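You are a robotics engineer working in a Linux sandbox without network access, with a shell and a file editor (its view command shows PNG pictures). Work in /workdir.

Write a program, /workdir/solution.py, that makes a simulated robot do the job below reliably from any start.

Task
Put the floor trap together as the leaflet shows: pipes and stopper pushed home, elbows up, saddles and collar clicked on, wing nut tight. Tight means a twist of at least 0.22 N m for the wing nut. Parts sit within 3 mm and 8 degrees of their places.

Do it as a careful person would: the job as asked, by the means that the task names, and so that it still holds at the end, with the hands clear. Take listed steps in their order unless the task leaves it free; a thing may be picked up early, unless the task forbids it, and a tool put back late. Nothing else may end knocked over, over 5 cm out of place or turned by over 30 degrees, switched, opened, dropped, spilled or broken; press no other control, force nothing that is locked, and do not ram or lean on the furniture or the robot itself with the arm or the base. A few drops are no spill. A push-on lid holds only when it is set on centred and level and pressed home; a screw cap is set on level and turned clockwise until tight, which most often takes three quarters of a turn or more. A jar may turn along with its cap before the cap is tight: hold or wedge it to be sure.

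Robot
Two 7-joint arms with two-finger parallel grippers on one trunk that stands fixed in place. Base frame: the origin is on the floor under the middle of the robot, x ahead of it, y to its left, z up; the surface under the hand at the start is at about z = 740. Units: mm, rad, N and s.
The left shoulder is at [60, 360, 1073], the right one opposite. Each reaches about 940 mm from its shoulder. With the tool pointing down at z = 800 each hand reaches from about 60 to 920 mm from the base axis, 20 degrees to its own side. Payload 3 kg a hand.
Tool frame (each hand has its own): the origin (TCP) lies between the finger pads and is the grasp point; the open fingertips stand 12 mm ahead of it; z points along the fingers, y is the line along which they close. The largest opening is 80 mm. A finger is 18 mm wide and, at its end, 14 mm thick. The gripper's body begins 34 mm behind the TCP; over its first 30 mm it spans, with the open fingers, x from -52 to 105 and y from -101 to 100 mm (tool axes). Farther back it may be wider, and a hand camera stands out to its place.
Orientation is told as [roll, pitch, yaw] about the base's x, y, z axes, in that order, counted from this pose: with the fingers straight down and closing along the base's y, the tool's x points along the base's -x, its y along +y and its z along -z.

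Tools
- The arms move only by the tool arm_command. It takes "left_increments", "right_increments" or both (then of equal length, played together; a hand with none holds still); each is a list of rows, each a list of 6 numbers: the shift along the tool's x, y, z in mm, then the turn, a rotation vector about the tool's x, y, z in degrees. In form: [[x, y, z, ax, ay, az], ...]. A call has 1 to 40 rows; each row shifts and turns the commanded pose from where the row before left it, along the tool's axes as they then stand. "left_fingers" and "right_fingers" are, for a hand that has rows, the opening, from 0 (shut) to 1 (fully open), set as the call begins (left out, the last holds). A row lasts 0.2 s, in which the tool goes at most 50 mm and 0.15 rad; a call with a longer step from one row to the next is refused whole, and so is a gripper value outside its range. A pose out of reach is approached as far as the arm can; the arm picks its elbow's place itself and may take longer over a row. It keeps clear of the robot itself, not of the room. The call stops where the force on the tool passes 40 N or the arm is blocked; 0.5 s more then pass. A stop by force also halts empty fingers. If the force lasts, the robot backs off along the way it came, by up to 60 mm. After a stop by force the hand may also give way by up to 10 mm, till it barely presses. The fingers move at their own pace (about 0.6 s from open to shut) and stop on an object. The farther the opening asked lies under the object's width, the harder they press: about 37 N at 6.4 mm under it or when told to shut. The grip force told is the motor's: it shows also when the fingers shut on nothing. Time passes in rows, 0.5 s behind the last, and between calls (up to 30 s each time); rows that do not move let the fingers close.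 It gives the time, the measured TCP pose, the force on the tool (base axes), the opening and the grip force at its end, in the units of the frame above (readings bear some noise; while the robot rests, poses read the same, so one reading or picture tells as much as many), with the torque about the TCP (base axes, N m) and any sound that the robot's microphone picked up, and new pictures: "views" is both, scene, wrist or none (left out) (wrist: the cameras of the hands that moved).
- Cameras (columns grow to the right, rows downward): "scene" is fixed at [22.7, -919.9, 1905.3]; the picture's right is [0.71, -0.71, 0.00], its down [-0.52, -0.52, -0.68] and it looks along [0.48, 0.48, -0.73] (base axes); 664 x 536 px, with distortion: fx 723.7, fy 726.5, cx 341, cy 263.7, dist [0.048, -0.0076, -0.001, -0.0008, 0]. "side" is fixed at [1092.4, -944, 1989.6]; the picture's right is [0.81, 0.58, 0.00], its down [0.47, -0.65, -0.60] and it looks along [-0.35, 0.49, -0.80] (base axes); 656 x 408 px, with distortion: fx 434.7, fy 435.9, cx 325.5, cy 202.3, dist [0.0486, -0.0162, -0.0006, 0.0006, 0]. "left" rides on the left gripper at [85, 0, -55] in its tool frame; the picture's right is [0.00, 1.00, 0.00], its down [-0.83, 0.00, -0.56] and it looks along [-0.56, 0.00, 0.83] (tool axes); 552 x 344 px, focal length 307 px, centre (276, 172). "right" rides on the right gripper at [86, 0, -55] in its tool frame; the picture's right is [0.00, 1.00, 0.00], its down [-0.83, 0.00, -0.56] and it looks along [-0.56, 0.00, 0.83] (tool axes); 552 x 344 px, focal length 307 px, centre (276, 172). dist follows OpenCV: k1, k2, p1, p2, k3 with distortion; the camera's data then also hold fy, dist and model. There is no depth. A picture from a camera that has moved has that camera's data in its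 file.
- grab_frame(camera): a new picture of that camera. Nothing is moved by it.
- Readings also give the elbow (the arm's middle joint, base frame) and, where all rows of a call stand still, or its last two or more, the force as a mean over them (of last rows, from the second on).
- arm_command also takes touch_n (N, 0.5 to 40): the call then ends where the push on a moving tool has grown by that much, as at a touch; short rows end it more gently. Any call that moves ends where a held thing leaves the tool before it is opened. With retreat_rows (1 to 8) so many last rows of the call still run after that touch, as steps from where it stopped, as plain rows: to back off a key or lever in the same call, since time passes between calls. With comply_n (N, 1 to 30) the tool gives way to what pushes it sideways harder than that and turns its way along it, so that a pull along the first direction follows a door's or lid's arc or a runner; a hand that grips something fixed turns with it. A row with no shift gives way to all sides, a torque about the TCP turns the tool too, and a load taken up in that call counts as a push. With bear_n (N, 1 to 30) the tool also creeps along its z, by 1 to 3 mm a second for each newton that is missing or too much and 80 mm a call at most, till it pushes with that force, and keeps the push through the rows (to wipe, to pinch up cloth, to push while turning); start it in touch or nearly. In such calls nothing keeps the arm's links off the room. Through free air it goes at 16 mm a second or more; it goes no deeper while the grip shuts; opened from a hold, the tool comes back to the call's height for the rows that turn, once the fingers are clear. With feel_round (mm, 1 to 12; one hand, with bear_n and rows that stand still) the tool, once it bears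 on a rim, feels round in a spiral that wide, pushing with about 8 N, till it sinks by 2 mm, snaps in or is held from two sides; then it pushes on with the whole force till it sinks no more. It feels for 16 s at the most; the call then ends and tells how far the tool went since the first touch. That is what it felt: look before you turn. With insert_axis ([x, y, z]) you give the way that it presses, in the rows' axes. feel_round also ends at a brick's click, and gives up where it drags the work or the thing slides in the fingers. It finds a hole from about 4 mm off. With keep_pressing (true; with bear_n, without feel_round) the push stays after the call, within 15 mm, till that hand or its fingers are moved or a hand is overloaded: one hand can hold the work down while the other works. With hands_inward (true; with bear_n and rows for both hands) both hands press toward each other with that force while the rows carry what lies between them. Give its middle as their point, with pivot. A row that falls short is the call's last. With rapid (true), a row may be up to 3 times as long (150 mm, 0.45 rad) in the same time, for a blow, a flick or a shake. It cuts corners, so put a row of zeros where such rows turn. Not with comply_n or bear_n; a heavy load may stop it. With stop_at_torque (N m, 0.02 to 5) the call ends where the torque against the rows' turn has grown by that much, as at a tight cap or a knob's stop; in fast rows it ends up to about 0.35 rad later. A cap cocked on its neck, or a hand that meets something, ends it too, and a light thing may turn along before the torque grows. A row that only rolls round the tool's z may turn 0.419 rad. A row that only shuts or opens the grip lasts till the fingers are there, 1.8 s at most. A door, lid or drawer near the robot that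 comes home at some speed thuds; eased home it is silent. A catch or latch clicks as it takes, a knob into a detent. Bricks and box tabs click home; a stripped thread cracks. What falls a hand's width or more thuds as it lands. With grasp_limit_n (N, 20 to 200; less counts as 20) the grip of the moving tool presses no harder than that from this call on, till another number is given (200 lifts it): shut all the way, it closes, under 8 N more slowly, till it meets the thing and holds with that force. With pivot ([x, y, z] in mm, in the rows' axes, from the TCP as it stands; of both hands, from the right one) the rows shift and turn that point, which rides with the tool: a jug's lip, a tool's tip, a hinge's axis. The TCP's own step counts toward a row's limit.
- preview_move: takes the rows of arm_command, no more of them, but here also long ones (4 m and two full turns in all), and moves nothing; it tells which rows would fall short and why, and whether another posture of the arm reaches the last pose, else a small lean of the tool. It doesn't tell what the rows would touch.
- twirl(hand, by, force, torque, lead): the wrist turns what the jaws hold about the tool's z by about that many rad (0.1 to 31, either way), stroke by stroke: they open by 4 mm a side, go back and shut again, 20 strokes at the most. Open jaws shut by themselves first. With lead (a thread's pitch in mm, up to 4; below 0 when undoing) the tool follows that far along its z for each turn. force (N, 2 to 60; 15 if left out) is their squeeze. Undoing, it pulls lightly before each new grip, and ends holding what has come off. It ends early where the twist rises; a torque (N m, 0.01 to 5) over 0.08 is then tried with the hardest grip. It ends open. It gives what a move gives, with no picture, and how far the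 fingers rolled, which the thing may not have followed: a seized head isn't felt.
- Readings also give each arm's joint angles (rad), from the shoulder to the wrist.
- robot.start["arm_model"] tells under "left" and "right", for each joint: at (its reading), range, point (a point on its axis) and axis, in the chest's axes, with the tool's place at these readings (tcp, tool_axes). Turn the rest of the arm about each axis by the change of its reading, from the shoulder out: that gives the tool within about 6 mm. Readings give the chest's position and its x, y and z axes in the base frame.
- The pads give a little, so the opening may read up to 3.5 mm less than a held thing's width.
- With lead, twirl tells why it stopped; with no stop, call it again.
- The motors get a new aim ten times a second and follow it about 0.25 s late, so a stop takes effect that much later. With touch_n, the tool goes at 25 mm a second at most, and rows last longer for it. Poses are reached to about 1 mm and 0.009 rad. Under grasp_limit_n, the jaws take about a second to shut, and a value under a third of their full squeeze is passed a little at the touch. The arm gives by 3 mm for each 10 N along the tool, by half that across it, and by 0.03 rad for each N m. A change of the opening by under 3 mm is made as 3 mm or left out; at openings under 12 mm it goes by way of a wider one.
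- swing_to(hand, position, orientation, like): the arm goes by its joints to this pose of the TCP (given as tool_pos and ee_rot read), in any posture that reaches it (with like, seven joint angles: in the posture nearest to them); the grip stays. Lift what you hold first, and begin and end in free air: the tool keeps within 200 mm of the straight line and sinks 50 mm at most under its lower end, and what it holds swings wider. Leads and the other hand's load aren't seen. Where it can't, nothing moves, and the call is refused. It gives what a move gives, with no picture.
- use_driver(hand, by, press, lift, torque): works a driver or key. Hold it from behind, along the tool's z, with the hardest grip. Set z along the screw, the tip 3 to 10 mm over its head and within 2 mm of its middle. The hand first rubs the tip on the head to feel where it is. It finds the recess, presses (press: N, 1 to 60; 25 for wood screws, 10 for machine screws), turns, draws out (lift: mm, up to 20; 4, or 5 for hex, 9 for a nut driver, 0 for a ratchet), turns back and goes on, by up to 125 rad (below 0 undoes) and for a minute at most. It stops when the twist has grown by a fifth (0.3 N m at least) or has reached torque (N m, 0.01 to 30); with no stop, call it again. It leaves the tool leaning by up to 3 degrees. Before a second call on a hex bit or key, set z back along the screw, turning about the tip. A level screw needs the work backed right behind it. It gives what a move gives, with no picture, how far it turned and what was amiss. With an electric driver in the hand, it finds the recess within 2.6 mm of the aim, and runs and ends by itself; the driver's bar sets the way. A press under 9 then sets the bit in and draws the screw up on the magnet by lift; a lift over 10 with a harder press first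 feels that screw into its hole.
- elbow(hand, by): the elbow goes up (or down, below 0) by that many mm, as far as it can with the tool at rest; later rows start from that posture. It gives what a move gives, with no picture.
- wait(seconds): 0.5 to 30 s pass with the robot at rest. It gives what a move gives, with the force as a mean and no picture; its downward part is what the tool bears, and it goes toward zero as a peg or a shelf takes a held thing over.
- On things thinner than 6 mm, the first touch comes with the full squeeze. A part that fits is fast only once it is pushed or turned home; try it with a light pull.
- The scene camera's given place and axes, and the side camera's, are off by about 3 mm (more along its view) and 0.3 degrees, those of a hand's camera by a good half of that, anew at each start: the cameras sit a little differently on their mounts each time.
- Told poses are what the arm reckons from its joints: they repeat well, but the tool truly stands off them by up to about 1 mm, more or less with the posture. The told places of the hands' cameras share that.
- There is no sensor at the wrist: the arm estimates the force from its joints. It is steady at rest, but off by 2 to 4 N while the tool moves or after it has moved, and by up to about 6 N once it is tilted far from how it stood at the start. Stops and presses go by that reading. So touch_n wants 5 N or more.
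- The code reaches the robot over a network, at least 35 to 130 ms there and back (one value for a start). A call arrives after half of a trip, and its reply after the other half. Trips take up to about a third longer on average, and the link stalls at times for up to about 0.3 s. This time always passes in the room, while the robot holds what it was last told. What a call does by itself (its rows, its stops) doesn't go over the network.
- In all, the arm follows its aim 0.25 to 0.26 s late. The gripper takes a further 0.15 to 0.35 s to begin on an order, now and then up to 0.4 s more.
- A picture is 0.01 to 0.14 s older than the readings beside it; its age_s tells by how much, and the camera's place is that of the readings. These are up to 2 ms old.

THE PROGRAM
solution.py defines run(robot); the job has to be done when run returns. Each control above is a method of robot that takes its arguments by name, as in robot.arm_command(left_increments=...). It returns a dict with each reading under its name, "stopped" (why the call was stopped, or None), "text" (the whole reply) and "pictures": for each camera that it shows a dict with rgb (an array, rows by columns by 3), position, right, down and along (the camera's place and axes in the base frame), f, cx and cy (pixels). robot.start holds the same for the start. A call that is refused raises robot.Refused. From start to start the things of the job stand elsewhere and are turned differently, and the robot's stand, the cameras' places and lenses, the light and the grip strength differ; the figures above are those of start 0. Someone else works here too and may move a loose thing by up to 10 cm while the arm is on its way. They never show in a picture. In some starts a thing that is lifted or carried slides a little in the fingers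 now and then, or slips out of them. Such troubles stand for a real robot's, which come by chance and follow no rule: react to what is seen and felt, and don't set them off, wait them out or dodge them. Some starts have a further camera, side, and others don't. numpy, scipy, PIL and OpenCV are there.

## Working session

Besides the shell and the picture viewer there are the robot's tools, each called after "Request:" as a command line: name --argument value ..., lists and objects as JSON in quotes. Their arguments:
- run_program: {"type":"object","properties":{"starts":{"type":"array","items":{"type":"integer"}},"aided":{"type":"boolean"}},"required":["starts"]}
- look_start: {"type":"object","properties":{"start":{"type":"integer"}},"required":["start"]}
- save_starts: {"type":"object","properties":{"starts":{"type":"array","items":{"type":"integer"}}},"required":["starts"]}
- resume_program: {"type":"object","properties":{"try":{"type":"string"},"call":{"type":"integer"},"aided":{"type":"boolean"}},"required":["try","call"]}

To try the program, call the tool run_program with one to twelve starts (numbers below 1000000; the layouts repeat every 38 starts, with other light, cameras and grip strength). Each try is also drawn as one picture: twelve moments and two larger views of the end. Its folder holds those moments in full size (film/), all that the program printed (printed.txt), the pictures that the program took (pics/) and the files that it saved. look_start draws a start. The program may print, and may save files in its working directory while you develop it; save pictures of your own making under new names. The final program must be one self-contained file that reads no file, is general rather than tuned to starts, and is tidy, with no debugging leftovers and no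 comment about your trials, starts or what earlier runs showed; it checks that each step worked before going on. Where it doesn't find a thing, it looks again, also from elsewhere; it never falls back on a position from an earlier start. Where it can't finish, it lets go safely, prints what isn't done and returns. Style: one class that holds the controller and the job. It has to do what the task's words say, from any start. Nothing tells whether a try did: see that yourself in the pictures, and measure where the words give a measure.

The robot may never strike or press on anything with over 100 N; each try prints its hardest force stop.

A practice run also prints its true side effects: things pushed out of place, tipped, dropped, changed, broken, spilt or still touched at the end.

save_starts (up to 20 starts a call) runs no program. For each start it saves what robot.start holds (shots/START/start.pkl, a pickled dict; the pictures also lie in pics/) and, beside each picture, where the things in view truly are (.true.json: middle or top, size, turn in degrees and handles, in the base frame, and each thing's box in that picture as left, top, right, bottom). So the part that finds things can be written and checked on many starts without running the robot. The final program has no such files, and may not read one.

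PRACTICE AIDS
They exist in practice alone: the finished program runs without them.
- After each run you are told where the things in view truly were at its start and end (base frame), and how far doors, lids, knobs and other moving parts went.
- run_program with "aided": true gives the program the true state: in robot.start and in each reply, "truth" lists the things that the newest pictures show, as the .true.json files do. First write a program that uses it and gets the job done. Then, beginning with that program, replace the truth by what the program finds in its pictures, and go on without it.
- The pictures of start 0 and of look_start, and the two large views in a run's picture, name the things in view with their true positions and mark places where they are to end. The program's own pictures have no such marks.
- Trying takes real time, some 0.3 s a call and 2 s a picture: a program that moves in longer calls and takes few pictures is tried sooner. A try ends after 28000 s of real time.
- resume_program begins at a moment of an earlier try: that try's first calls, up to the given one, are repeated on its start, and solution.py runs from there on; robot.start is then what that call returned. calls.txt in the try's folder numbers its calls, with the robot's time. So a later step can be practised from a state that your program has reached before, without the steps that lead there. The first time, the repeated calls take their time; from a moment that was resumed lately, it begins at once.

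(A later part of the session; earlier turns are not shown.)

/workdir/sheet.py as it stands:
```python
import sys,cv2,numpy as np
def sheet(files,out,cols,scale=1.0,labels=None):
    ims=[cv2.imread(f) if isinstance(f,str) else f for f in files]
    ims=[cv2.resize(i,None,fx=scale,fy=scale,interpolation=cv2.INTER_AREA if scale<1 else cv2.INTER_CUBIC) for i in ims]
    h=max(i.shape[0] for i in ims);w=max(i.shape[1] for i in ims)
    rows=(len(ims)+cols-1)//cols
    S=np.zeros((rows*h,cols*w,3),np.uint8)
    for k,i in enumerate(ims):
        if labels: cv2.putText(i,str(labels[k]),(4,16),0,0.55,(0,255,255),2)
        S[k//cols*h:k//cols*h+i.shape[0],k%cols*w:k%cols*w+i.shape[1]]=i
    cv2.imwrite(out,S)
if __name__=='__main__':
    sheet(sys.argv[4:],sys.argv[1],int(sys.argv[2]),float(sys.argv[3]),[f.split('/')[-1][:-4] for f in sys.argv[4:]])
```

```bash
cd /workdir && cat src/p3_models.py src/p4_vision.py
```

```text
# ---------------------------------------------------------------- the things of the job

TABLE, BOARD = 740.0, 12.0  # the table's height, and the thickness of the trap's board
LYING = turn(Y, 90)  # puts a solid's z along x
ACROSS = np.array([[0, 0, 1, 0], [1, 0, 0, 0], [0, 1, 0, 0], [0, 0, 0, 1.0]])  # a profile in y and z
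INLETS, BLANK = (72, -72, -144), 144  # where the sockets point


def trap_solids():
    """The origin lies on the board, under the rod; the outlet's socket points along x."""
    solids = [box(-164.5, 104.5, -194.4, 194.4, -BOARD, 0), tube(51.6, 55, 0, 105), tube(0, 4, 0, 169.8),
              tube(27.3, 29, 50, 85, shift(z=62) @ LYING)]
    solids += [tube(22.3, 24, 50, 81, turn(Z, a) @ shift(z=25) @ LYING) for a in (*INLETS, BLANK)]
    for foot in (turn(Z, a) @ shift(103, y) for a in INLETS for y in (31, -31)):
        solids += [tube(0, 8, 0, 3, foot), tube(0, 3.2, 3, 21, foot)]
    return solids


def saddle_solids():
    a = np.radians(np.linspace(0, 180, 9))
    arch = [prism([(r * np.cos(k), 22 + r * np.sin(k)) for r, k in ((21.2, u), (26.5, u), (26.5, v), (21.2, v))],
                  -7, 7, ACROSS) for u, v in zip(a, a[1:])]
    return arch + [box(-7, 7, -14, 14, 45, 58)] + [tube(5, 7.8, 0, 24, shift(y=y)) for y in (31, -31)]


def octagon(radius):
    a = np.radians(22.5 + 45 * np.arange(8))
    return radius / np.cos(np.pi / 8) * np.c_[np.cos(a), np.sin(a)]


def rest(height, pitch=0.0, roll=0.0):
    return shift(z=height) @ turn(Y, pitch) @ turn(X, roll)


def kind(solids, colour, rests, count=1, period=360, holder=()):
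    """A kind of thing: how it may rest on a surface, and after how many degrees of yaw it looks the same."""
    return Record(solids=solids, colour=colour, rests=rests, count=count, period=period, holder=list(holder))


WING = [(7, 3.2), (17.2, 5.5), (21.7, 17.9), (14.2, 21.1), (7, 11.4)]
KINDS = {
    "trap": kind(trap_solids(), "brown", [rest(BOARD)]),
    "leaflet": kind([box(0, 3, -210, 210, 0, 297)], "pale", [rest(1, 26.8)]),
    "baffle": kind([box(-2, 2, -42, 42, 0, 69.5), box(-2, 2, -16, 16, 69.5, 86)], "blue", [rest(4.2, 2.1)],
                   holder=[box(-18, 18, -50, 50, 0, 21)]),
    "outlet": kind([tube(21.8, 25, -50, 26, LYING), tube(25.1, 28.5, 26, 50, LYING)], "pale",
                   [rest(31.3, -1.7), rest(27.3, -2.6)], holder=[box(-48, 32, -33, 33, 0, 14)]),
    "stopper": kind([tube(0, 20, -21.5, -3.4, LYING), prism(octagon(22.7), -3.4, 21.5, LYING)], "pale", [rest(22.7)]),
    "branch": kind([tube(16.8, 20, -97.5, -31.5, LYING), tube(0, 23.5, -31.5, 0, LYING), tube(21.7, 23.5, -17, 52),
                    box(-17, 17, -17, 17, -25, -21)], "pale", [rest(25, -3.3)], count=3),
    "saddle": kind(saddle_solids(), "black", [rest(8.3, 91), rest(0)], count=3),
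    "bung": kind([tube(0, 20, 0, 14), tube(0, 23.5, 14, 17), box(-15, 15, -6, 6, 17, 33)], "red", [rest(0)],
                 count=3, period=180),
    "collar": kind([tube(55.4, 58.8, 0, 8), tube(51.6, 58.8, 8, 38)], "grey", [rest(0)], period=0),
    "lid": kind([tube(4.4, 50, 0, 7), tube(4.4, 58, 7, 11), tube(4.4, 16, 11, 25)], "pale", [rest(0)], period=0),
    "nut": kind([tube(4.15, 9, 0, 12)] + [prism(WING, -2, 2, turn(Z, a) @ turn(X, 90)) for a in (0, 180)], "brass",
                [rest(0)], period=180),
}


def finger_solids(width):
    """Both fingers, in the tool's frame."""
    near = width / 2
    tip = [(near, -8), (near + 14, -8), (near + 13, 12), (near, 12)]
    root = [(near + 4, -34), (near + 25, -34), (near + 24, -22), (near + 14, -8), (near + 2, -8)]
    return [prism(profile, -half, half, turn(Z, a) @ ACROSS) for a in (0, 180) for profile, half in ((tip, 9), (root, 10.5))]


# ---------------------------------------------------------------- fitting models to the edges in pictures

def make_view(picture, hand, tool, width):
    told = np.eye(4)
    told[:3] = np.transpose([picture[name] for name in ("right", "down", "along", "position")])
    told[:3, :3] = Rotation.from_matrix(told[:3, :3]).as_matrix()
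    rgb = cv2.GaussianBlur(np.asarray(picture["rgb"], np.float32), (0, 0), 0.7) + 12
    return Record(hand=hand, tool=tool, told=told, pose=told, f=picture["f"], centre=np.array([picture["cx"], picture["cy"]]) - 0.5,
                  size=np.array(rgb.shape[1::-1]), rgb=rgb, likeness={}, fingers=placed(finger_solids(width), tool),
                  slopes=[cv2.Sobel(rgb, -1, dx, 1 - dx, scale=0.125) for dx in (1, 0)])


def project(view, points):
    """Pixels and depths of points, and which of them lie within the picture."""
    seen = (points - view.pose[:3, 3]) @ view.pose[:3, :3]
    depth = np.maximum(seen[..., 2], 1.0)
    pixels = view.centre + view.f * seen[..., :2] / depth[..., None]
    return pixels, depth, (depth > 20) & np.all((pixels > 2) & (pixels < view.size - 3), axis=-1)


def sample(image, pixels):
    pixels = pixels.astype(np.float32)
    return cv2.remap(image, pixels[..., 0], pixels[..., 1], cv2.INTER_LINEAR, borderMode=cv2.BORDER_REPLICATE)


def visible_edges(view, solids, others):
    """The model's edge points that a view shows: each with its pixel, its outward normal there, and a weight."""
    eye = view.pose[:3, 3]
    away = np.median([norm(s.at[:3, 3] - eye) for s in solids])
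    points, tangents = outline(solids, eye, np.clip(4 * away / view.f, 1.2, 5))
    inside = project(view, points)[2]
    points, tangents = points[inside], tangents[inside]
    rays = points - eye
    sides, length = unit(np.cross(rays, tangents)), norm(rays)
    one, other = (first_hit(solids, eye, rays + k * sides) for k in (0.7, -0.7))
    sides[other > one] *= -1
    beyond = np.maximum(one, other) * length - length
    free = (first_hit(others, eye, rays, -1.0) * length > length - 4) & (first_hit(view.fingers, eye, rays, -1.5) > 1)
    keep = free & (beyond > -1.5) & (norm(np.cross(unit(rays), tangents)) > 0.25)
    points, tangents, sides = points[keep], tangents[keep], sides[keep]
    pixels, depth, _ = project(view, points)
    normals = unit(project(view, points + 0.1 * tangents)[0] - pixels)[:, ::-1] * [1, -1]
    gain = 10 * np.sum((project(view, points + 0.1 * sides)[0] - pixels) * normals, 1, keepdims=True)
    return Record(points=points, pixels=pixels, normals=normals * np.sign(gain), rates=sides * np.abs(gain),
                  weights=np.where(beyond[keep] > 5, 1.0, 0.35), slack=np.hypot(0.6, 0.25 * view.f / depth))


def edge_peaks(view, edges, steps):
    """Across each edge point, at these offsets in pixels: how clear an edge peaks there, and exactly where."""
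    at = edges.pixels[:, None] + edges.normals[:, None] * steps[:, None]
    dx, dy = (sample(slope, at) for slope in view.slopes)
    nx, ny = edges.normals.T[:, :, None, None]
    across, along = norm(dx * nx + dy * ny), norm(dy * nx - dx * ny)
    before, after = np.roll(across, 1, 1), np.roll(across, -1, 1)
    strength = (across - 1.5 * along) / sample(view.rgb, at).mean(2) - 0.008
    strength = np.maximum(strength, 0) * (across >= before) * (across > after)
    strength[:, [0, -1]] = 0
    offset = 0.5 * (after - before) / np.maximum(2 * across - before - after, 1e-6)
    return strength / (strength + 0.03), steps + np.clip(offset, -0.5, 0.5) * (steps[1] - steps[0])


def best_offsets(clarity, places, rates, weights, slack, prior, generator):
    """The motion, in standard deviations, that brings most edge points onto peaks: by annealed random search."""
    count, middle = rates.shape[1], places.shape[1] // 2
    mean, spread = np.zeros(count), np.eye(count) * 1.2
    rows = np.arange(len(rates))[:, None] * places.shape[1]
    for stage in range(6):
        tolerance = max(1.0, 0.22 * np.median(norm(rates @ spread))) / 0.7
        blurred = clarity.astype(np.float32)
        for _ in range(3):
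            wider = cv2.GaussianBlur(clarity.astype(np.float32), (0, 1), tolerance, borderType=cv2.BORDER_CONSTANT)
            blurred = np.minimum(wider * tolerance * 2.5, cv2.dilate(blurred, np.ones((1, 2 * int(tolerance) + 1))))
        tries = mean + generator.standard_normal((900 if stage == 0 else 300, count)) @ spread.T
        tries[0], tries[1] = mean, 0
        columns = np.clip(rates @ tries.T / 0.7 + middle + 0.5, 0, 2 * middle).astype(int)
        scores = weights @ blurred.ravel()[rows + columns] / weights.sum() - prior * np.sum((tries - 0) ** 2, 1)
        best = tries[np.argsort(-scores)[:20]]
        mean = best[0]
        spread = np.linalg.cholesky((best - mean).T @ (best - mean) / 20 + 0.05 * spread @ spread.T)
    return mean


def fit(solids, pose, frame, leeway, views, others=(), rounds=3):
    """Moves a model, by about so many mm and degrees in a frame's axes, till its edges lie on those in the views."""
    leeway = np.array(leeway, float)
    free, total, generator = leeway > 0, np.zeros(6), np.random.default_rng(0)
    result = Record(pose=pose, quality=0.0, seen=0.0, moved=total, information=np.zeros((6, 6)))
    for stage in range(rounds):
        model = placed(solids, result.pose)
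        sights = [(view, visible_edges(view, model, others)) for view in views]
        sights = [(view, edges) for view, edges in sights if len(edges.points) > 3]
        if not sights:
            result.quality = 0.0
            break
        points, push, weights, slack = (np.concatenate([getattr(edges, name) for _, edges in sights])
                                        for name in ("points", "rates", "weights", "slack"))
        twist = np.radians(np.cross(points - frame[:3, 3] - frame[:3, :3] @ total[:3], push))
        full = np.c_[push @ frame[:3, :3], twist @ frame[:3, :3]]
        rates, scale = (full * leeway)[:, free], (1.0, 0.25, 0.0)[min(stage, 2)]
        steps = 0.7 * np.arange(-(reach := int(np.clip(3.5 * scale * norm(rates).max(), 7, 90))), reach + 1)
        clarity, places = map(np.vstack, zip(*(edge_peaks(view, edges, steps) for view, edges in sights)))
        step = np.zeros(free.sum())
        if scale:
            few = slice(None, None, 1 + len(rates) // 350)
            step = scale * best_offsets(clarity[few], places[few], scale * rates[few], weights[few], slack[few],
                                        0.004 * scale ** 2, generator)
        for width in (1.6, 1.3, 1.0, 1.0):
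            gaps = places - (rates @ step)[:, None]
            support = clarity * np.exp(-0.5 * (gaps / (width * slack[:, None])) ** 2)
            pick = np.arange(len(gaps)), support.argmax(1)
            trust = weights * support[pick] / slack ** 2 * min(0.3, 60 / len(rates))
            normal = (rates.T * trust) @ rates + np.eye(len(step))
            step += np.linalg.solve(normal, rates.T @ (trust * gaps[pick]) - step - total[free] / leeway[free])
        total[free] += step * leeway[free]
        result = Record(pose=frame @ nudge(total) @ inverse(frame) @ pose, quality=weights @ support[pick] / weights.sum(),
                        seen=weights.sum(), moved=total, information=(full.T * trust) @ full)
    return result


def calibrate(views, trap, others=()):
    """From one hand's views of the trap: how its camera truly sits on its mount, and where the trap stands."""
    mount, doubt = np.zeros(6), np.array([3, 3, 3, 0.2, 0.2, 0.2, 9, 9, 0.5, 0.02, 0.02, 3])
    for leeway in ([4, 4, 4, 0.4, 0.4, 1.0], [1.5, 1.5, 1.5, 0.4, 0.4, 0.5]):
        frame = trap @ shift(z=40)
        normal = np.diag(doubt ** -2.0)
        pull = -normal @ np.r_[mount, 0, 0, trap[2, 3] - TABLE - BOARD, 0, 0, 0]
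        for view in views:
            view.pose = view.told @ nudge(mount)
            found = fit(KINDS["trap"].solids, trap, frame, leeway, [view], others)
            if found.quality > 0.25 and found.seen > 300:
                camera = inverse(frame) @ view.pose
                effect = np.transpose([difference(np.eye(4), camera @ nudge(e) @ inverse(camera)) for e in np.eye(6) / 100])
                rates = np.c_[-100 * effect, np.eye(6)]
                noise = np.linalg.inv(found.information + 0.01 * np.eye(6)) + np.diag([0.25] * 3 + [0.05] * 3) ** 2
                normal += rates.T @ np.linalg.solve(noise, rates)
                pull += rates.T @ np.linalg.solve(noise, found.moved)
        step = np.linalg.solve(normal, pull)
        mount, trap = mount + step[:6], trap @ shift(*step[6:9]) @ turn(Z, step[11])
    for view in views:
        view.pose = view.told @ nudge(mount)
    return mount, trap


def pad_offset(views):
    """How far the open fingers truly stand from the told TCP, in the tool's axes."""
    pads = [box(-9.4, 9.4, *sorted((k * 40.5, k * 48.7)), -4.8, 9.1) for k in (1, -1)]
    riding = [Record(**{**vars(view), "pose": inverse(view.tool) @ view.pose, "fingers": []}) for view in views]
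    return fit(pads, np.eye(4), np.eye(4), [1.2, 1.2, 1.2, 0, 0, 0], riding).pose
```

```bash
cd /workdir && cat src/p5_find.py; cat lab.py; cat t7.py
```

```text
# ---------------------------------------------------------------- finding things by their colours

CELL, LAYER, CORNER, CELLS = 4.0, 6.0, np.array([380.0, -780.0]), (190, 390)  # the grid over the table
COLOURS = {  # against the table's wood: the ranges of greyness, redness and brightness
    "pale": ((0.19, 0.55), (-1, 0.0), (-0.9, 9)), "grey": ((0.15, 0.55), (-1, 0.0), (-9, 0.45)),
    "black": ((0.13, 0.55), (-1, 0.02), (-9, -0.25)), "blue": ((0.47, 9), (-1, 0.0), (-9, 9)),
    "red": ((-9, 9), (0.25, 9), (-9, 9)), "brass": ((-9, -0.2), (-1, 0.3), (-9, 9)),
    "brown": ((-0.04, 0.17), (0.022, 0.2), (-9, 0.2)),
}


def tones(rgb):
    red, green, blue = np.moveaxis(np.log(rgb), -1, 0)
    return np.stack([blue - red, red - green, (red + green + blue) / 3], -1)


def wood_tones(views):
    """The tones of the table, which fills most of these views."""
    grid = np.stack(np.meshgrid(np.arange(500, 950, 8.0), np.arange(-600, 600, 8.0), TABLE), -1).reshape(-1, 3)
    pixels = [(view, *project(view, grid)) for view in views]
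    found = np.vstack([tones(sample(view.rgb, at[inside][None])[0]) for view, at, _, inside in pixels if inside.any()])
    return np.median(found[found[:, 0] < np.percentile(found[:, 0], 55)], 0)


def likeness(view, colour):
    """For each pixel, from 0 to 1, how much it looks like the colour."""
    if colour not in view.likeness:
        low, high = np.transpose(COLOURS[colour])
        tone = tones(view.rgb) - view.wood
        inside = np.minimum(tone - low, high - tone) / [0.1, 0.05, 0.4]
        view.likeness[colour] = np.clip(0.5 + inside.min(-1), 0, 1).astype(np.float32)
    return view.likeness[colour]


def uncovered(view, solids):
    """A picture that is 0 where the fingers or these solids show, and 1 elsewhere."""
    mask = np.ones(view.rgb.shape[:2], np.float32)
    for solid in (*view.fingers, *solids):
        pixels, depth, inside = project(view, outline([solid], view.pose[:3, 3], 8)[0])
        if inside.any():
            hull = cv2.convexHull(pixels[depth > 20].round().astype(np.int32))
            cv2.fillConvexPoly(mask, hull, 0)
    return cv2.erode(mask, np.ones((3, 3)))


def colour_volume(views, colour, known, layers):
    """For the cells of each layer over the table: what share of the views that see them show the colour there."""
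    sums = np.zeros((layers, *CELLS, 2), np.float32)
    for view in views:
        free = uncovered(view, known)
        image = np.dstack([likeness(view, colour) * free, free])
        lens = np.array([[view.f, 0, view.centre[0]], [0, view.f, view.centre[1]], [0, 0, 1]]) @ inverse(view.pose)[:3]
        for k in range(layers):
            plane = lens @ [[0, CELL, CORNER[0]], [CELL, 0, CORNER[1]], [0, 0, TABLE + (k + 0.5) * LAYER], [0, 0, 1]]
            depth = plane[2, 0] * np.arange(CELLS[1]) + plane[2, 1] * np.arange(CELLS[0])[:, None] + plane[2, 2]
            layer = cv2.warpPerspective(image, plane, CELLS[::-1], flags=cv2.INTER_LINEAR | cv2.WARP_INVERSE_MAP)
            sums[k] += layer * np.where(depth > 20, (300 / np.maximum(depth, 200)) ** 2, 0).astype(np.float32)[..., None]
    return sums[..., 0] / (sums[..., 1] + 0.25)


def stencil(solids, count=70):
    """Points inside a resting model and points just around it, low enough to lie within the layers."""
    edges = outline(solids, 1000 * Z, 10)[0]
    low, high = edges.min(0) - [14, 14, 0], np.minimum(edges.max(0) + [14, 14, 0], [999, 999, 83])
    points = np.random.default_rng(0).uniform(np.maximum(low, [-999, -999, 0]), high, (12000, 3))
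    gaps = distance(solids, points)
    return points[gaps < 0.5][:count], points[(gaps > 5) & (gaps < 13)][:count]


def guesses(kind, resting, volume, floor, allowed, count):
    """The poses at which the kind's shape best fills its colour's volume; the floor tells the surface's layer."""
    inside, around = stencil(placed(kind.solids, resting))
    points = np.vstack([inside, around])
    weights = np.r_[np.full(len(inside), 1 / len(inside)), np.full(len(around), -0.7 / len(around))].astype(np.float32)
    yaws = np.arange(0, max(kind.period, 1), 10 if norm(points).max() > 90 else 15)
    padded, scores = np.pad(volume, ((0, 0), (70, 70), (70, 70))), np.zeros((len(yaws), *CELLS), np.float32)
    for level in np.unique(floor[allowed]):
        rows, columns = np.nonzero(allowed & (floor == level))
        a, b, c, d = rows.min(), rows.max() + 1, columns.min(), columns.max() + 1
        for yaw, score in zip(yaws, scores):
            cells = (apply(turn(Z, yaw), points) / [CELL, CELL, LAYER] + [70.5, 70.5, level]).astype(int)
            total = sum(w * padded[k, a + i:b + i, c + j:d + j] for w, (i, j, k) in zip(weights, cells))
            np.copyto(score[a:b, c:d], total, where=(allowed & (floor == level))[a:b, c:d])
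    found = []
    for _ in range(count):
        k, i, j = np.unravel_index(scores.argmax(), scores.shape)
        if scores[k, i, j] > 0.05:
            found.append((scores[k, i, j], shift(*(CORNER + CELL * np.array([i, j])), TABLE + floor[i, j] * LAYER)
                          @ turn(Z, yaws[k]) @ resting))
        scores[np.arange(k - 2, k + 3) % len(yaws), max(i - 4, 0):i + 5, max(j - 4, 0):j + 5] = 0
    return found


def contrast(solids, colour, views, others):
    """How much more of the colour the views show just inside the model's outline than just outside it."""
    gains = [np.zeros(1)]
    for view in views:
        edges = visible_edges(view, solids, others)
        rim = edges.weights == 1
        if rim.any():
            steps = edges.normals[rim, None] * edges.slack[rim, None, None] * np.array([-2.6, 2.6])[:, None]
            gains.append(sample(likeness(view, colour), edges.pixels[rim, None] + steps) @ [1, -1])
    return np.concatenate(gains).mean()


def best_views(views, point, others, count):
    """The views that show a point nearest and unhidden."""
    def rank(view):
        eye, (pixel, depth, inside) = view.pose[:3, 3], project(view, point)
        hidden = first_hit([*view.fingers, *others], eye, (point - eye)[None])[0] < 0.9
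        return depth * (1 + (np.abs(pixel - view.centre) / view.centre).max() ** 4) + 1e3 * hidden + 1e4 * (not inside)

    return sorted(views, key=rank)[:count]


def settle(kind, pose, views, others, leeway, rounds=3):
    """Fits a thing that rests on a level surface, and rates the fit."""
    middle = apply(pose, np.mean([s.at[:3, 3] + s.at[:3, 2] * (s.low + s.high) / 2 for s in kind.solids], 0))
    size = max(25.0, norm(outline(kind.solids, 1000 * Z, 10)[0]).max())
    spin = 70 * leeway / size * (kind.period > 0)
    views = best_views(views, middle * [1, 1, 0] + [0, 0, min(middle[2], TABLE + 50)], others, 4)
    found = fit(kind.solids, pose, shift(*middle), [leeway, leeway, 0, 0, 0, spin], views, others, rounds)
    found.score = found.quality + 0.5 * contrast(placed(kind.solids, found.pose), kind.colour, views, others)
    return found


def overlap(kind, pose, solids):
    """The share of a model's outline that lies within these solids."""
    return np.mean(distance(solids, apply(pose, outline(kind.solids, 1000 * Z, 8)[0])) < -0.5)


def search(kind, views, known, floor, allowed, count):
    """The best rated places, apart from each other, where things of a kind rest; no more than count."""
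    volume = colour_volume(views, kind.colour, known, 16)
    tries = [guess for resting in kind.rests for guess in guesses(kind, resting, volume, floor, allowed, 3 + 4 * count)]
    tries = [pose for _, pose in sorted(tries, key=lambda guess: -guess[0])[:5 + 5 * count]]
    leeway = 15 if kind is KINDS["leaflet"] else 4
    fits = sorted((settle(kind, pose, views, known, leeway, 2) for pose in tries), key=lambda found: -found.score)
    places, taken = [], list(known)
    for found in fits:
        middle = apply(found.pose, outline(kind.solids, 1000 * Z, 8)[0].mean(0))
        apart = all(norm(middle - other.middle) > 36 for other in places)
        if len(places) < count and apart and overlap(kind, found.pose, taken) < 0.03:
            found.middle = middle
            places.append(found)
            taken += placed(kind.solids, found.pose)
    return places
import glob,pickle,time,sys
for _f in sorted(glob.glob('/workdir/src/p[1-6]*.py')): exec(compile(open(_f).read(),_f,'exec'))
from sheet import sheet
np.set_printoptions(precision=2,suppress=True,linewidth=200)
NAMES={'test bung':'bung','siphon baffle':'baffle','sealing lid':'lid','inlet branch':'branch','pipe saddle':'saddle','blanking stopper':'stopper','outlet pipe':'outlet','riser collar':'collar','wing nut':'nut','leaflet':'leaflet'}
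STARTS=[0,1,10,12,17,21,24,28]
def survey(s):
    st,shots,things=pickle.load(open(f'/workdir/runs/014_start{s}/survey.pkl','rb'));V=[]
    for h,tag,tool,q,pic in shots:
        v=make_view(pic,h,tool,80);v.tag=tag;v.q=np.array(q);v.tool=tool;V.append(v)
    return st,V,things
def true_poses(t):
    """candidate model poses for a truth record"""
    n=NAMES[t['name']];k=KINDS[n];c=np.array(t['centre']);y=t['yaw']
    def at(yaw,r,off):
        R=turn(Z,yaw)@r;o=c-R[:3,:3]@np.array(off,float);return shift(o[0],o[1],TABLE)@R
    if n=='branch': return [at(y-90,k.rests[0],(-37,0,13.5))]
    if n in('outlet','stopper'): return [at(y-90,k.rests[0],(0,0,0))]
    if n=='baffle': return [at(a,k.rests[0],(0,0,43)) for a in(0,180)]
    if n=='leaflet': return [at(y+90,k.rests[0],(0,0,148))]
    if n=='saddle': return [at(y+a,k.rests[int(c[2]>760)],(0,0,29)) for a in(0,180,90,-90)]
    return [at(y,k.rests[0],(0,0,0))]
def true_trap(things):
    b=[t for t in things if t['name']=='siphon baffle'][0];return shift(b['centre'][0]-87,b['centre'][1]+275,752)
def draw(v,models,scale=2,others=()):
    im=cv2.resize(np.clip(v.rgb-12,0,255).astype(np.uint8)[...,::-1],None,fx=scale,fy=scale,interpolation=cv2.INTER_CUBIC)
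    for m in models:
        e=visible_edges(v,m,others)
        for p,w in zip(e.pixels,e.weights): cv2.circle(im,tuple(((p+.5)*scale*16-8).astype(int)),12,(0,255,0) if w>.5 else (255,128,0),-1,cv2.LINE_AA,4)
    return im
def calibrated(s):
    st,V,things=survey(s);cal=pickle.load(open('/workdir/tmp/cal.pkl','rb'))
    for v in V:v.pose=v.told@nudge(cal[s,v.hand][0])
    return st,V,things,{h:cal[s,h][1] for h in('left','right')}
from lab import *
parts=pickle.load(open('tmp/parts.pkl','rb'))
def err(n,P,s):
    return min((norm(P[:3,3]-Q[:3,3]).round(1),round(abs((heading(P[:3,1])-heading(Q[:3,1])+(KINDS[n].period or 1e-3)/2)%(KINDS[n].period or 1e-3)-(KINDS[n].period or 1e-3)/2))) for m,Q in parts[s] if m==n)
for s in [int(a) for a in sys.argv[1:]] or STARTS:
    st,V,things=survey(s);t0=time.time()
    for h in('left','right'):
        w=wood_tones([v for v in V if v.hand==h and v.tag[0]=='s'])
        for v in V:
            if v.hand==h:v.wood=w
    floor=np.zeros(CELLS,int);allowed=np.ones(CELLS,bool)
    r=search(KINDS['trap'],[v for v in V if v.tag[0]=='s'],[],floor,allowed,1);line='%d trap %.2f %s'%(s,r[0].score,err('trap',r[0].pose,s))
    T={h:calibrate([v for v in V if v.hand==h],r[0].pose)[1] for h in('left','right')};trap=T['right']
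    for v in V:v.pose=trap@inverse(T[v.hand])@v.pose
    known=placed(KINDS['trap'].solids,trap)[1:]
    G=np.stack(np.meshgrid(*[CORNER[i]+CELL*np.arange(CELLS[i]) for i in(0,1)],[746],indexing='ij'),-1).reshape(-1,3)
    floor=2*(distance(placed(KINDS['trap'].solids[:1],trap),G)<0).reshape(CELLS)
    for n in('leaflet','lid','branch','outlet','stopper','collar','baffle','bung','saddle','nut'):
        k=KINDS[n];t=time.time();R=search(k,V,known,floor,allowed,k.count+1);line+=' | '+n[:3]
        for i,r in enumerate(R):
            e=err(n,r.pose,s);line+=' %s%.2f/%.2f%s'%('' if i<k.count else '(',r.quality,r.score,'' if e[0]<3.5 and e[1]<3 or i>=k.count else '!%s,%s'%e)
        for r in R[:k.count]:known+=placed(k.solids,r.pose)
    print(line,'t %.0f'%(time.time()-t0),flush=True)
```

```bash
cd /workdir && cat dev.py; cat exp.py; cat truth.py; cat sheet.py
```

```text
import pickle
np.set_printoptions(precision=2,suppress=True,linewidth=200)
def ori(yaw=0,pitch=0,roll=0): return turn(Z,yaw)@turn(Y,pitch)@turn(X,roll)@DOWN
def grip(c,closing,approach):
    T=np.eye(4);T[:3,1]=unit(np.array(closing,float));T[:3,2]=unit(np.array(approach,float));T[:3,0]=np.cross(T[:3,1],T[:3,2]);T[:3,3]=c;return T@shift(z=-PAD)
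class Dev:
    def __init__(s,robot,h):
        s.r=robot;s.last=dict(robot.start);s.h=h
        st=pickle.load(open('/workdir/shots/0/start.pkl','rb'));s.ch={k:arm_chain(st,k) for k in('left','right')};s.aims={k:s.pose(k) for k in s.ch}
    @property
    def aim(s): return s.aims[s.h]
    def pose(s,h=None):
        h=h or s.h;T=shift(*s.last[h+'_tool_pos']);T[:3,:3]=Rotation.from_euler('xyz',s.last[h+'_ee_rot']).as_matrix();return T@DOWN
    def done(s,r,T,tag):
        s.last.update(r);h=s.h;e=difference(T,s.pose());e[:3]=T[:3,:3]@e[:3]
        s.aims[h]=s.pose() if r['stopped'] or 'out of reach' in r['text'] else T
        x=' | '.join(l for l in r['text'].split('\n') if not l.startswith(('clock','left','right_','right j','chest','pictures','stops so','stopped')))
        if tag or r['stopped'] or x: print(tag,np.array(r[h+'_tool_pos']),'e',e.round(1),'F',np.array(r[h+'_wrist_force']),'w',r[h+'_gripper_width'],r[h+'_gripper_force'],(r['stopped'] or '')[:90],x[:260])
        return r
    def line(s,T,tag='',step=25,w=None,still=0,**k):
        a=s.aim;d=difference(a,T);n=max(1,int(np.ceil(max(norm(d[:3])/step,norm(d[3:])/6))))
        P=[a@nudge(d*i/n) for i in range(n+1)]
        rows=[];c=a
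        for q in P[1:]:
            e=difference(c,q).round(2);e[:3]=e[:3].round(1);rows.append(e.tolist());c=c@nudge(e)
        rows+=[[0.]*6]*still;T=c
        if w is not None: k[s.h+'_fingers']=w/80
        return s.done(s.r.arm_command(**{s.h+'_increments':rows},**k),T,tag)
    def rel(s,v,tag='',**k): return s.line(shift(*v)@s.aim,tag,**k)
    def fingers(s,w,tag=''): return s.line(s.aim,tag,w=w,still=3)
    def swing(s,T,tag=''):
        q,ok=postures(s.ch[s.h],[T])
        if not ok[0]: print('IK?',q)
        return s.done(s.r.swing_to(hand=s.h,position=T[:3,3].tolist(),orientation=Rotation.from_matrix((T@DOWN)[:3,:3]).as_euler('xyz').tolist(),like=q[0].tolist()),T,tag)
    def via(s,T,z,tag=''):
        s.rel([0,0,max(0,z-s.aim[2,3])]);s.swing(shift(z=max(0,z-T[2,3]))@T);s.line(T,tag)
    def snap(s,name,cam=None):
        cam=cam or s.h;pic=s.r.grab_frame(camera=cam)['pictures'][cam]
        pickle.dump((pic,{k:v for k,v in s.last.items() if k not in('pictures','arm_model')},None),open(name+'.pkl','wb'));cv2.imwrite(name+'.png',pic['rgb'][::-1,::-1,::-1] if cam in s.ch else pic['rgb'][...,::-1])
    def pick(s,T,w,z=960):
        s.fingers(w);s.via(T@shift(z=-40),z);s.line(T,step=10);s.fingers(0,'grip')
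TRAP=shift(694.8,-80.17,752)
def run(robot):
    d=Dev(robot,'right');things={};shots=[]
    def note(r):
        for t in r.get('truth',[]) if isinstance(r.get('truth',[]),list) else []: things[(t['name'],tuple(np.round(np.array(t['centre'])/12)))]=t
    note(robot.start)
    st={k:v for k,v in robot.start.items() if k!='pictures'};st['pictures']={k:robot.start['pictures'][k] for k in('left','right')}
    d.ch={k:arm_chain(robot.start,k) for k in('left','right')}
    def shoot(T,tag):
        q,ok=postures(d.ch[d.h],[T])
        if not ok[0]: print('skip',d.h,tag);return
        try: d.swing(T)
        except robot.Refused as e: print('refused',tag,str(e)[:100]);return
        r=robot.grab_frame(camera=d.h);note(r);shots.append((d.h,tag,d.pose(),d.last[d.h+'_joint angles'],r['pictures'][d.h]))
    for h,s in(('right',-1),('left',1)):
        d.h=h;d.swing(shift(380,s*500,1090)@DOWN)
    for h,s in(('right',-1),('left',1)):
        d.h=h
        for k,(x,y,z,yaw,pitch) in enumerate([(540,420,1080,0,18),(720,480,1070,0,15),(720,500,1060,-90,10),(690,250,1060,75,10),(720,130,1070,0,15),(540,120,1080,0,18)]):
            shoot(shift(x,s*y,z)@ori(s*yaw,pitch),'s%d'%k)
        b=[t for t in things.values() if t['name']=='siphon baffle'][0];trap=np.array(b['centre'])+[-87,275,0];trap[2]=805
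        for k,(yaw,pitch) in enumerate([(0,25),(0,-10),(70,0),(-45,10),(-90,0),(-135,0),(-180,0)]):
            R=ori(s*yaw,pitch);T=shift(*trap)@R@shift(*(-np.array([85,0,-55])-290*np.array([-.56,0,.83])))
            shoot(T,'t%d'%k)
        d.rel([0,0,60]);d.swing(shift(380,s*500,1090)@DOWN)
    pickle.dump((st,shots,list(things.values())),open('survey.pkl','wb'))
import json,glob
def truth(i):
    T={}
    for f in glob.glob(f'shots/{i}/pics/*.true.json'):
        for t in json.load(open(f))['things']:
            T[(t['name'],tuple(t['centre']))]=t
    return [T[k] for k in sorted(T)]
import sys,cv2,numpy as np
def sheet(files,out,cols,scale=1.0,labels=None):
    ims=[cv2.imread(f) if isinstance(f,str) else f for f in files]
    ims=[cv2.resize(i,None,fx=scale,fy=scale,interpolation=cv2.INTER_AREA if scale<1 else cv2.INTER_CUBIC) for i in ims]
    h=max(i.shape[0] for i in ims);w=max(i.shape[1] for i in ims)
    rows=(len(ims)+cols-1)//cols
    S=np.zeros((rows*h,cols*w,3),np.uint8)
    for k,i in enumerate(ims):
        if labels: cv2.putText(i,str(labels[k]),(4,16),0,0.55,(0,255,255),2)
        S[k//cols*h:k//cols*h+i.shape[0],k%cols*w:k%cols*w+i.shape[1]]=i
    cv2.imwrite(out,S)
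if __name__=='__main__':
    sheet(sys.argv[4:],sys.argv[1],int(sys.argv[2]),float(sys.argv[3]),[f.split('/')[-1][:-4] for f in sys.argv[4:]])
```

```bash
cd /workdir && ls start0/pics shots/0 shots/0/pics runs tmp | head -150; cat start0/pics/000_scene.true.json 2>/dev/null | head -c 1500; cat t6.py; cat t3.py
```

```text
runs:
003_start6
004_start0
005_start0
006_start0
007_start0
008_start0
009_start0
010_start0
011_start0
012_start0
013_start0
014_start0
014_start1
014_start10
014_start12
014_start17
014_start21
014_start24
014_start28

shots/0:
pics
start.pkl

shots/0/pics:
000_left.json
000_left.png
000_left.true.json
000_right.json
000_right.png
000_right.true.json
000_scene.json
000_scene.png
000_scene.true.json
000_side.json
000_side.png
000_side.true.json

start0/pics:
000_left.json
000_left.png
000_right.json
000_right.png
000_scene.json
000_scene.png
000_side.json
000_side.png

tmp:
a.png
b.png
c.png
cal.pkl
cams.pkl
col.pkl
d.png
parts.pkl
trap.pkl
from lab import *
import copy
PADS=[box(-9.3,9.5,*sorted((k*40.5,k*48.7)),-4.75,9.2) for k in(1,-1)]
def ad(T): return 100*np.transpose([difference(np.eye(4),T@nudge(e)@inverse(T)) for e in np.eye(6)/100])
rows={}
for s in STARTS:
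    st,V,things,traps=calibrated(s);cal=pickle.load(open('tmp/cal.pkl','rb'))
    for h in('right','left'):
        W=[v for v in V if v.hand==h];ch=arm_chain(st,h);trap=traps[h];F=trap@shift(z=40);m0=cal[s,h][0]
        U=[copy.copy(v) for v in W[:6]]
        for v in U:v.pose=inverse(v.tool)@v.pose;v.fingers=[]
        pad=fit(PADS,np.eye(4),np.eye(4),[1,1,1,0,0,0],U).moved[:3];Ap=-ad(U[0].pose)[:3]
        obs=[]
        for v in W:
            r=fit(KINDS['trap'].solids,trap,F,[1.5,1.5,1.5,.4,.4,.5],[v])
            if r.quality<.25 or r.seen<350:continue
            _,P,A=forward(ch,v.q[None]);J=np.vstack([F[:3,:3].T@np.radians(np.cross(A[0],F[:3,3]-P[0])).T,F[:3,:3].T@A[0].T])
            obs.append((r,-ad(inverse(F)@v.pose),-J))
        for name,tilt,jo,noise in(('fixed',.02,1e-4,.35),('tilt',.3,1e-4,.35),('tilt.15',.3,1e-4,.15),('joint',.02,.12,.12)):
            d=np.r_[3,3,3,.2,.2,.2,9,9,.5,tilt,tilt,3,[jo]*7];N=np.diag(d**-2.);b=-N@np.r_[m0,0,0,trap[2,3]-752,0,0,0,np.zeros(7)]
            for r,A,J in obs:
                R=np.c_[A,np.eye(6),J];C=np.linalg.inv(r.information+.01*np.eye(6))+np.diag([noise]*3+[noise/7]*3)**2;N+=R.T@np.linalg.solve(C,R);b+=R.T@np.linalg.solve(C,r.moved)
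            x=np.linalg.solve(N,b);res=pad-Ap@x[:6];rows.setdefault(name,[]).append(res)
            if name in('joint',):print(s,h,len(obs),'mount',m0+x[:6],'trap',x[6:11]+np.r_[difference(true_trap(things),trap)[:3],0,0],'j',x[12:],'pad',res,'sd',np.sqrt(np.diag(Ap@np.linalg.inv(N)[:6,:6]@Ap.T)))
for k,v in rows.items():print(k,np.mean(v,0),np.std(v,0))
from lab import *
out={}
for s in STARTS:
    st,V,things,traps=calibrated(s);res=[('trap',traps['right'])];seen=set()
    for t in things:
        n=NAMES[t['name']];k=KINDS[n];best=None
        if any(m==n and norm(np.array(t['centre'])[:2]-P[:2,3])<45 for m,P in res):continue
        for P in true_poses(t):
            F=shift(*P[:3,3]);L=[3,3,0,0,0,4*(k.period>0)] if n!='leaflet' else [20,20,0,0,0,2]
            r=fit(k.solids,P,F,L,[v for v in V if v.hand==('left' if P[1,3]>traps['right'][1,3] else 'right')],placed(KINDS['trap'].solids,traps['right']))
            if best is None or r.quality>best.quality:best=r
        res.append((n,best.pose))
        if s in(0,17) or n=='leaflet':print(s,n,best.moved[[0,1,5]],'q %.2f'%best.quality,int(best.seen), (inverse(traps['right'])@best.pose)[:2,3] if n=='leaflet' else '')
    out[s]=res
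    if s==17: sheet([draw(v,[placed(KINDS[n].solids,P) for n,P in res],1.7)[::-1,::-1].copy() for v in V if v.hand+v.tag in('rights0','rights4','lefts3','lefts4')],'tmp/a.png',2)
pickle.dump(out,open('tmp/parts.pkl','wb'))
```

View /workdir/start0/pics/000_scene.png

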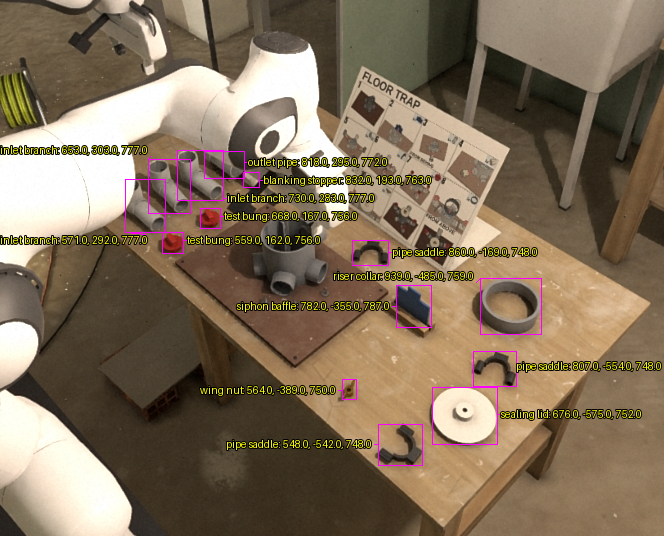

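View /workdir/start0/pics/000_side.png

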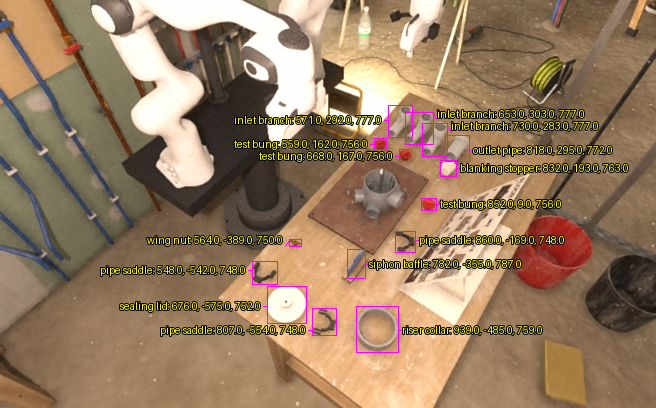

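```bash
cd /workdir && ls runs/004_start0 runs/005_start0 runs/006_start0 runs/013_start0 runs/003_start6 | head -120; ls pics | head -30
```

```text
runs/003_start6:
pics

runs/004_start0:
a0.pkl
a0.png
a1.pkl
a1.png
a2.pkl
a2.png
calls.txt
film
film.png
pics
printed.txt
solution.py

runs/005_start0:
a0.pkl
a0.png
a1.pkl
a1.png
a2.pkl
a2.png
a3.pkl
a3.png
calls.txt
film
film.png
pics
printed.txt
solution.py

runs/006_start0:
baffle0.pkl
baffle0.png
baffle1.pkl
baffle1.png
branch0.pkl
branch0.png
branch1.pkl
branch1.png
branch2.pkl
branch2.png
branch3.pkl
branch3.png
bung0.pkl
bung0.png
bung1.pkl
bung1.png
bung2.pkl
bung2.png
calls.txt
collar0.pkl
collar0.png
collar1.pkl
collar1.png
film
film.png
lid0.pkl
lid0.png
lid1.pkl
lid1.png
nut0.pkl
nut0.png
nut1.pkl
nut1.png
nut2.pkl
nut2.png
nut3.pkl
nut3.png
outlet0.pkl
outlet0.png
outlet1.pkl
outlet1.png
outlet2.pkl
outlet2.png
pics
printed.txt
saddle0.pkl
saddle0.png
saddle1.pkl
saddle1.png
saddle2.pkl
saddle2.png
saddle3.pkl
saddle3.png
solution.py
stop0.pkl
stop0.png
stop1.pkl
stop1.png
stop2.pkl
stop2.png
t0.pkl
t0.png
t1.pkl
t1.png
t10.pkl
t10.png
t2.pkl
t2.png
t3.pkl
t3.png
t4.pkl
t4.png
t5.pkl
t5.png
t6.pkl
t6.png
t7.pkl
t7.png
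t8.pkl
t8.png
t9.pkl
t9.png

runs/013_start0:
b0.pkl
b0.png
```

```bash
cd /workdir && python3 sheet.py tmp/a.png 3 1.0 runs/004_start0/a0.png runs/004_start0/a1.png runs/004_start0/a2.png runs/005_start0/a0.png runs/005_start0/a1.png runs/005_start0/a2.png; ls runs/013_start0; cat runs/013_start0/printed.txt | tail -30
```

```text
b0.pkl
b0.png
b1.pkl
b1.png
b2.pkl
b2.png
b3.pkl
b3.png
b4.pkl
b4.png
calls.txt
film
film.png
o0.pkl
o0.png
o1.pkl
o1.png
o2.pkl
o2.png
o3.pkl
o3.png
o4.pkl
o4.png
o5.pkl
o5.png
o6.pkl
o6.png
o7.pkl
o7.png
pics
printed.txt
s0.pkl
s0.png
s1.pkl
s1.png
s2.pkl
s2.png
s3.pkl
s3.png
solution.py
grip [572.5 327.2 787.6] e [-0.3 -0.2 -0.1  0.2 -0.1  0. ] F [-2.2 -3.   0.3] w 47.2 36.6  hardest press of base, trunk or arm so far: 37 N
 [571.7 327.3 847.7] e [-1.1 -0.1  0.   0.2 -0.1  0. ] F [-0.2 -1.9 -0.3] w 47.2 37.5  hardest press of base, trunk or arm so far: 37 N
 [ 572.   327.8 1019.5] e [-0.8  0.4 -0.5  0.1 -0.1  0. ] F [-2.2 -1.4 -2. ] w 47.2 36.7  hardest press of base, trunk or arm so far: 37 N
 [ 752.9   93.3 1019.4] e [-0.  -0.5 -0.6 -0.1  0.1 -0.1] F [-3.5  0.6 -2.2] w 47.2 36.5  hardest press of base, trunk or arm so far: 37 N
over [752.9  93.7 830.9] e [-0.  -0.1  0.4  0.   0.  -0.1] F [-2.3 -0.2 -1.5] w 47.2 37.0  hardest press of base, trunk or arm so far: 37 N
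front [752.9  93.7 801. ] e [-0.  -0.1  0.5  0.   0.  -0.1] F [-1.7 -0.3 -1.4] w 47.2 36.8  hardest press of base, trunk or arm so far: 37 N
in [752.   91.5 800.2] e [-0.1  0.  -0.3 -0.1  0.  -0.1] F [-2.1 -0.1 -1.3] w 47.2 36.8  hardest press of base, trunk or arm so far: 37 N
in [751.4  89.3 800.5] e [ 0.   0.2  0.   0.   0.  -0.1] F [-1.9 -0.9 -1.5] w 47.2 37.1  hardest press of base, trunk or arm so far: 37 N
in [750.9  86.9 800.3] e [ 0.3  0.2 -0.2  0.   0.  -0.1] F [-1.2 -0.6 -1.2] w 47.2 37.5  hardest press of base, trunk or arm so far: 37 N
in [749.5  85.2 800.2] e [-0.3  0.9 -0.3 -0.1 -0.1 -0.1] F [ 0.1 -0.2 -1.9] w 47.2 36.9  hardest press of base, trunk or arm so far: 37 N
in [748.8  82.1 800.3] e [-0.2  0.1 -0.2 -0.  -0.1 -0.1] F [-0.4 -1.1 -4.3] w 47.2 36.7  hardest press of base, trunk or arm so far: 37 N
in [748.1  79.8 800.4] e [-0.2  0.2 -0.1  0.   0.  -0. ] F [-1.6 -1.8 -1. ] w 47.2 36.3  hardest press of base, trunk or arm so far: 37 N
in [747.4  77.8 800.3] e [-0.1  0.6 -0.2  0.   0.  -0.1] F [-0.8 -1.4 -1.4] w 47.2 37.1  hardest press of base, trunk or arm so far: 37 N
in [746.6  75.1 800.4] e [-0.1  0.3 -0.1 -0.1 -0.1 -0. ] F [-1.2 -0.6 -3.2] w 47.2 37.1  hardest press of base, trunk or arm so far: 37 N
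in [745.8  72.6 800.2] e [-0.2  0.1 -0.3  0.   0.  -0. ] F [-1.6 -0.9 -1.9] w 47.2 37.0  hardest press of base, trunk or arm so far: 37 N
in [745.   69.8 800.2] e [-0.2 -0.3 -0.3 -0.1  0.  -0. ] F [-3.2 -0.7 -2.7] w 47.2 36.5  hardest press of base, trunk or arm so far: 37 N
in [744.7  68.6 799.9] e [ 0.3  0.9 -0.6  0.   0.  -0.1] F [-1.7  3.  -2.2] w 47.2 36.7  hardest press of base, trunk or arm so far: 37 N
in [744.7  68.5 800.1] e [ 1.1  3.2 -0.4 -0.1 -0.1 -0.1] F [-1.1  5.5 -1.7] w 47.2 37.5  hardest press of base, trunk or arm so far: 37 N
in [744.7  68.3 800.1] e [ 1.8  5.4 -0.4 -0.2 -0.2 -0.2] F [-0.9  9.1 -2.5] w 47.2 37.4  hardest press of base, trunk or arm so far: 37 N
in [744.7  68.2 800.4] e [ 2.6  7.6 -0.1 -0.2 -0.3 -0.1] F [-1.2 13.1 -0.7] w 47.2 36.6  hardest press of base, trunk or arm so far: 37 N
in [744.6  68.  800.7] e [ 3.3  9.8  0.2 -0.2 -0.4 -0.1] F [-0.9 15.2 -0.4] w 47.2 36.9  hardest press of base, trunk or arm so far: 37 N
in [744.5  67.9 800.8] e [ 4.  12.1  0.3 -0.2 -0.4 -0.1] F [ 1.1 20.2  0.3] w 47.2 36.9  hardest press of base, trunk or arm so far: 37 N
in [743.5  67.5 799.5] e [ 3.7 14.1 -1.  -0.2  0.3 -0.4] F [-1.  23.1 -1.1] w 47.2 37.3  heard: snap | hardest press of base, trunk or arm so far: 37 N
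in [743.4  67.4 799.5] e [ 4.4 16.3 -1.  -0.2  0.3 -0.4] F [ 0.9 29.3 -2.7] w 47.2 36.6  hardest press of base, trunk or arm so far: 37 N
in [743.   67.1 799.4] e [ 4.8 18.4 -1.1 -0.1  0.7 -0.3] F [ 0.4 25.9 -3.4] w 47.2 36.4  hardest press of base, trunk or arm so far: 37 N
in [742.8  66.7 799.4] e [ 5.3 20.4 -1.1  0.1  1.1 -0.2] F [ 0.3 -1.3 -2.6] w 47.2 37.3 stopped in row 1 (left hand): the force on the tool passed its limit at 48 N (the readings hardest press of base, trunk or arm so far: 37 N
 [742.8  66.7 799.4] e [ 0.   0.   0.  -0.  -0.1  0. ] F [-0.9  0.7 -1.4] w 47.2 37.0  hardest press of base, trunk or arm so far: 37 N
 [743.   66.4 800. ] e [ 0.2 -0.3  0.6 -0.1 -0.4  0.1] F [-0.6 -0.2 -0.7] w 66.2 0.1  hardest press of base, trunk or arm so far: 37 N
 [743.1  66.  869.3] e [ 0.3 -0.7 -0.1 -0.1 -0.4  0.1] F [-2.7 -1.1 -1.7] w 66.2 0.1  hardest press of base, trunk or arm so far: 37 N
 [742.4  64.9 969.5] e [-0.4 -1.8  0.1 -0.1 -0.4  0.1] F [-1.4 -1.5 -1.4] w 66.2 0.0  hardest press of base, trunk or arm so far: 37 N
```

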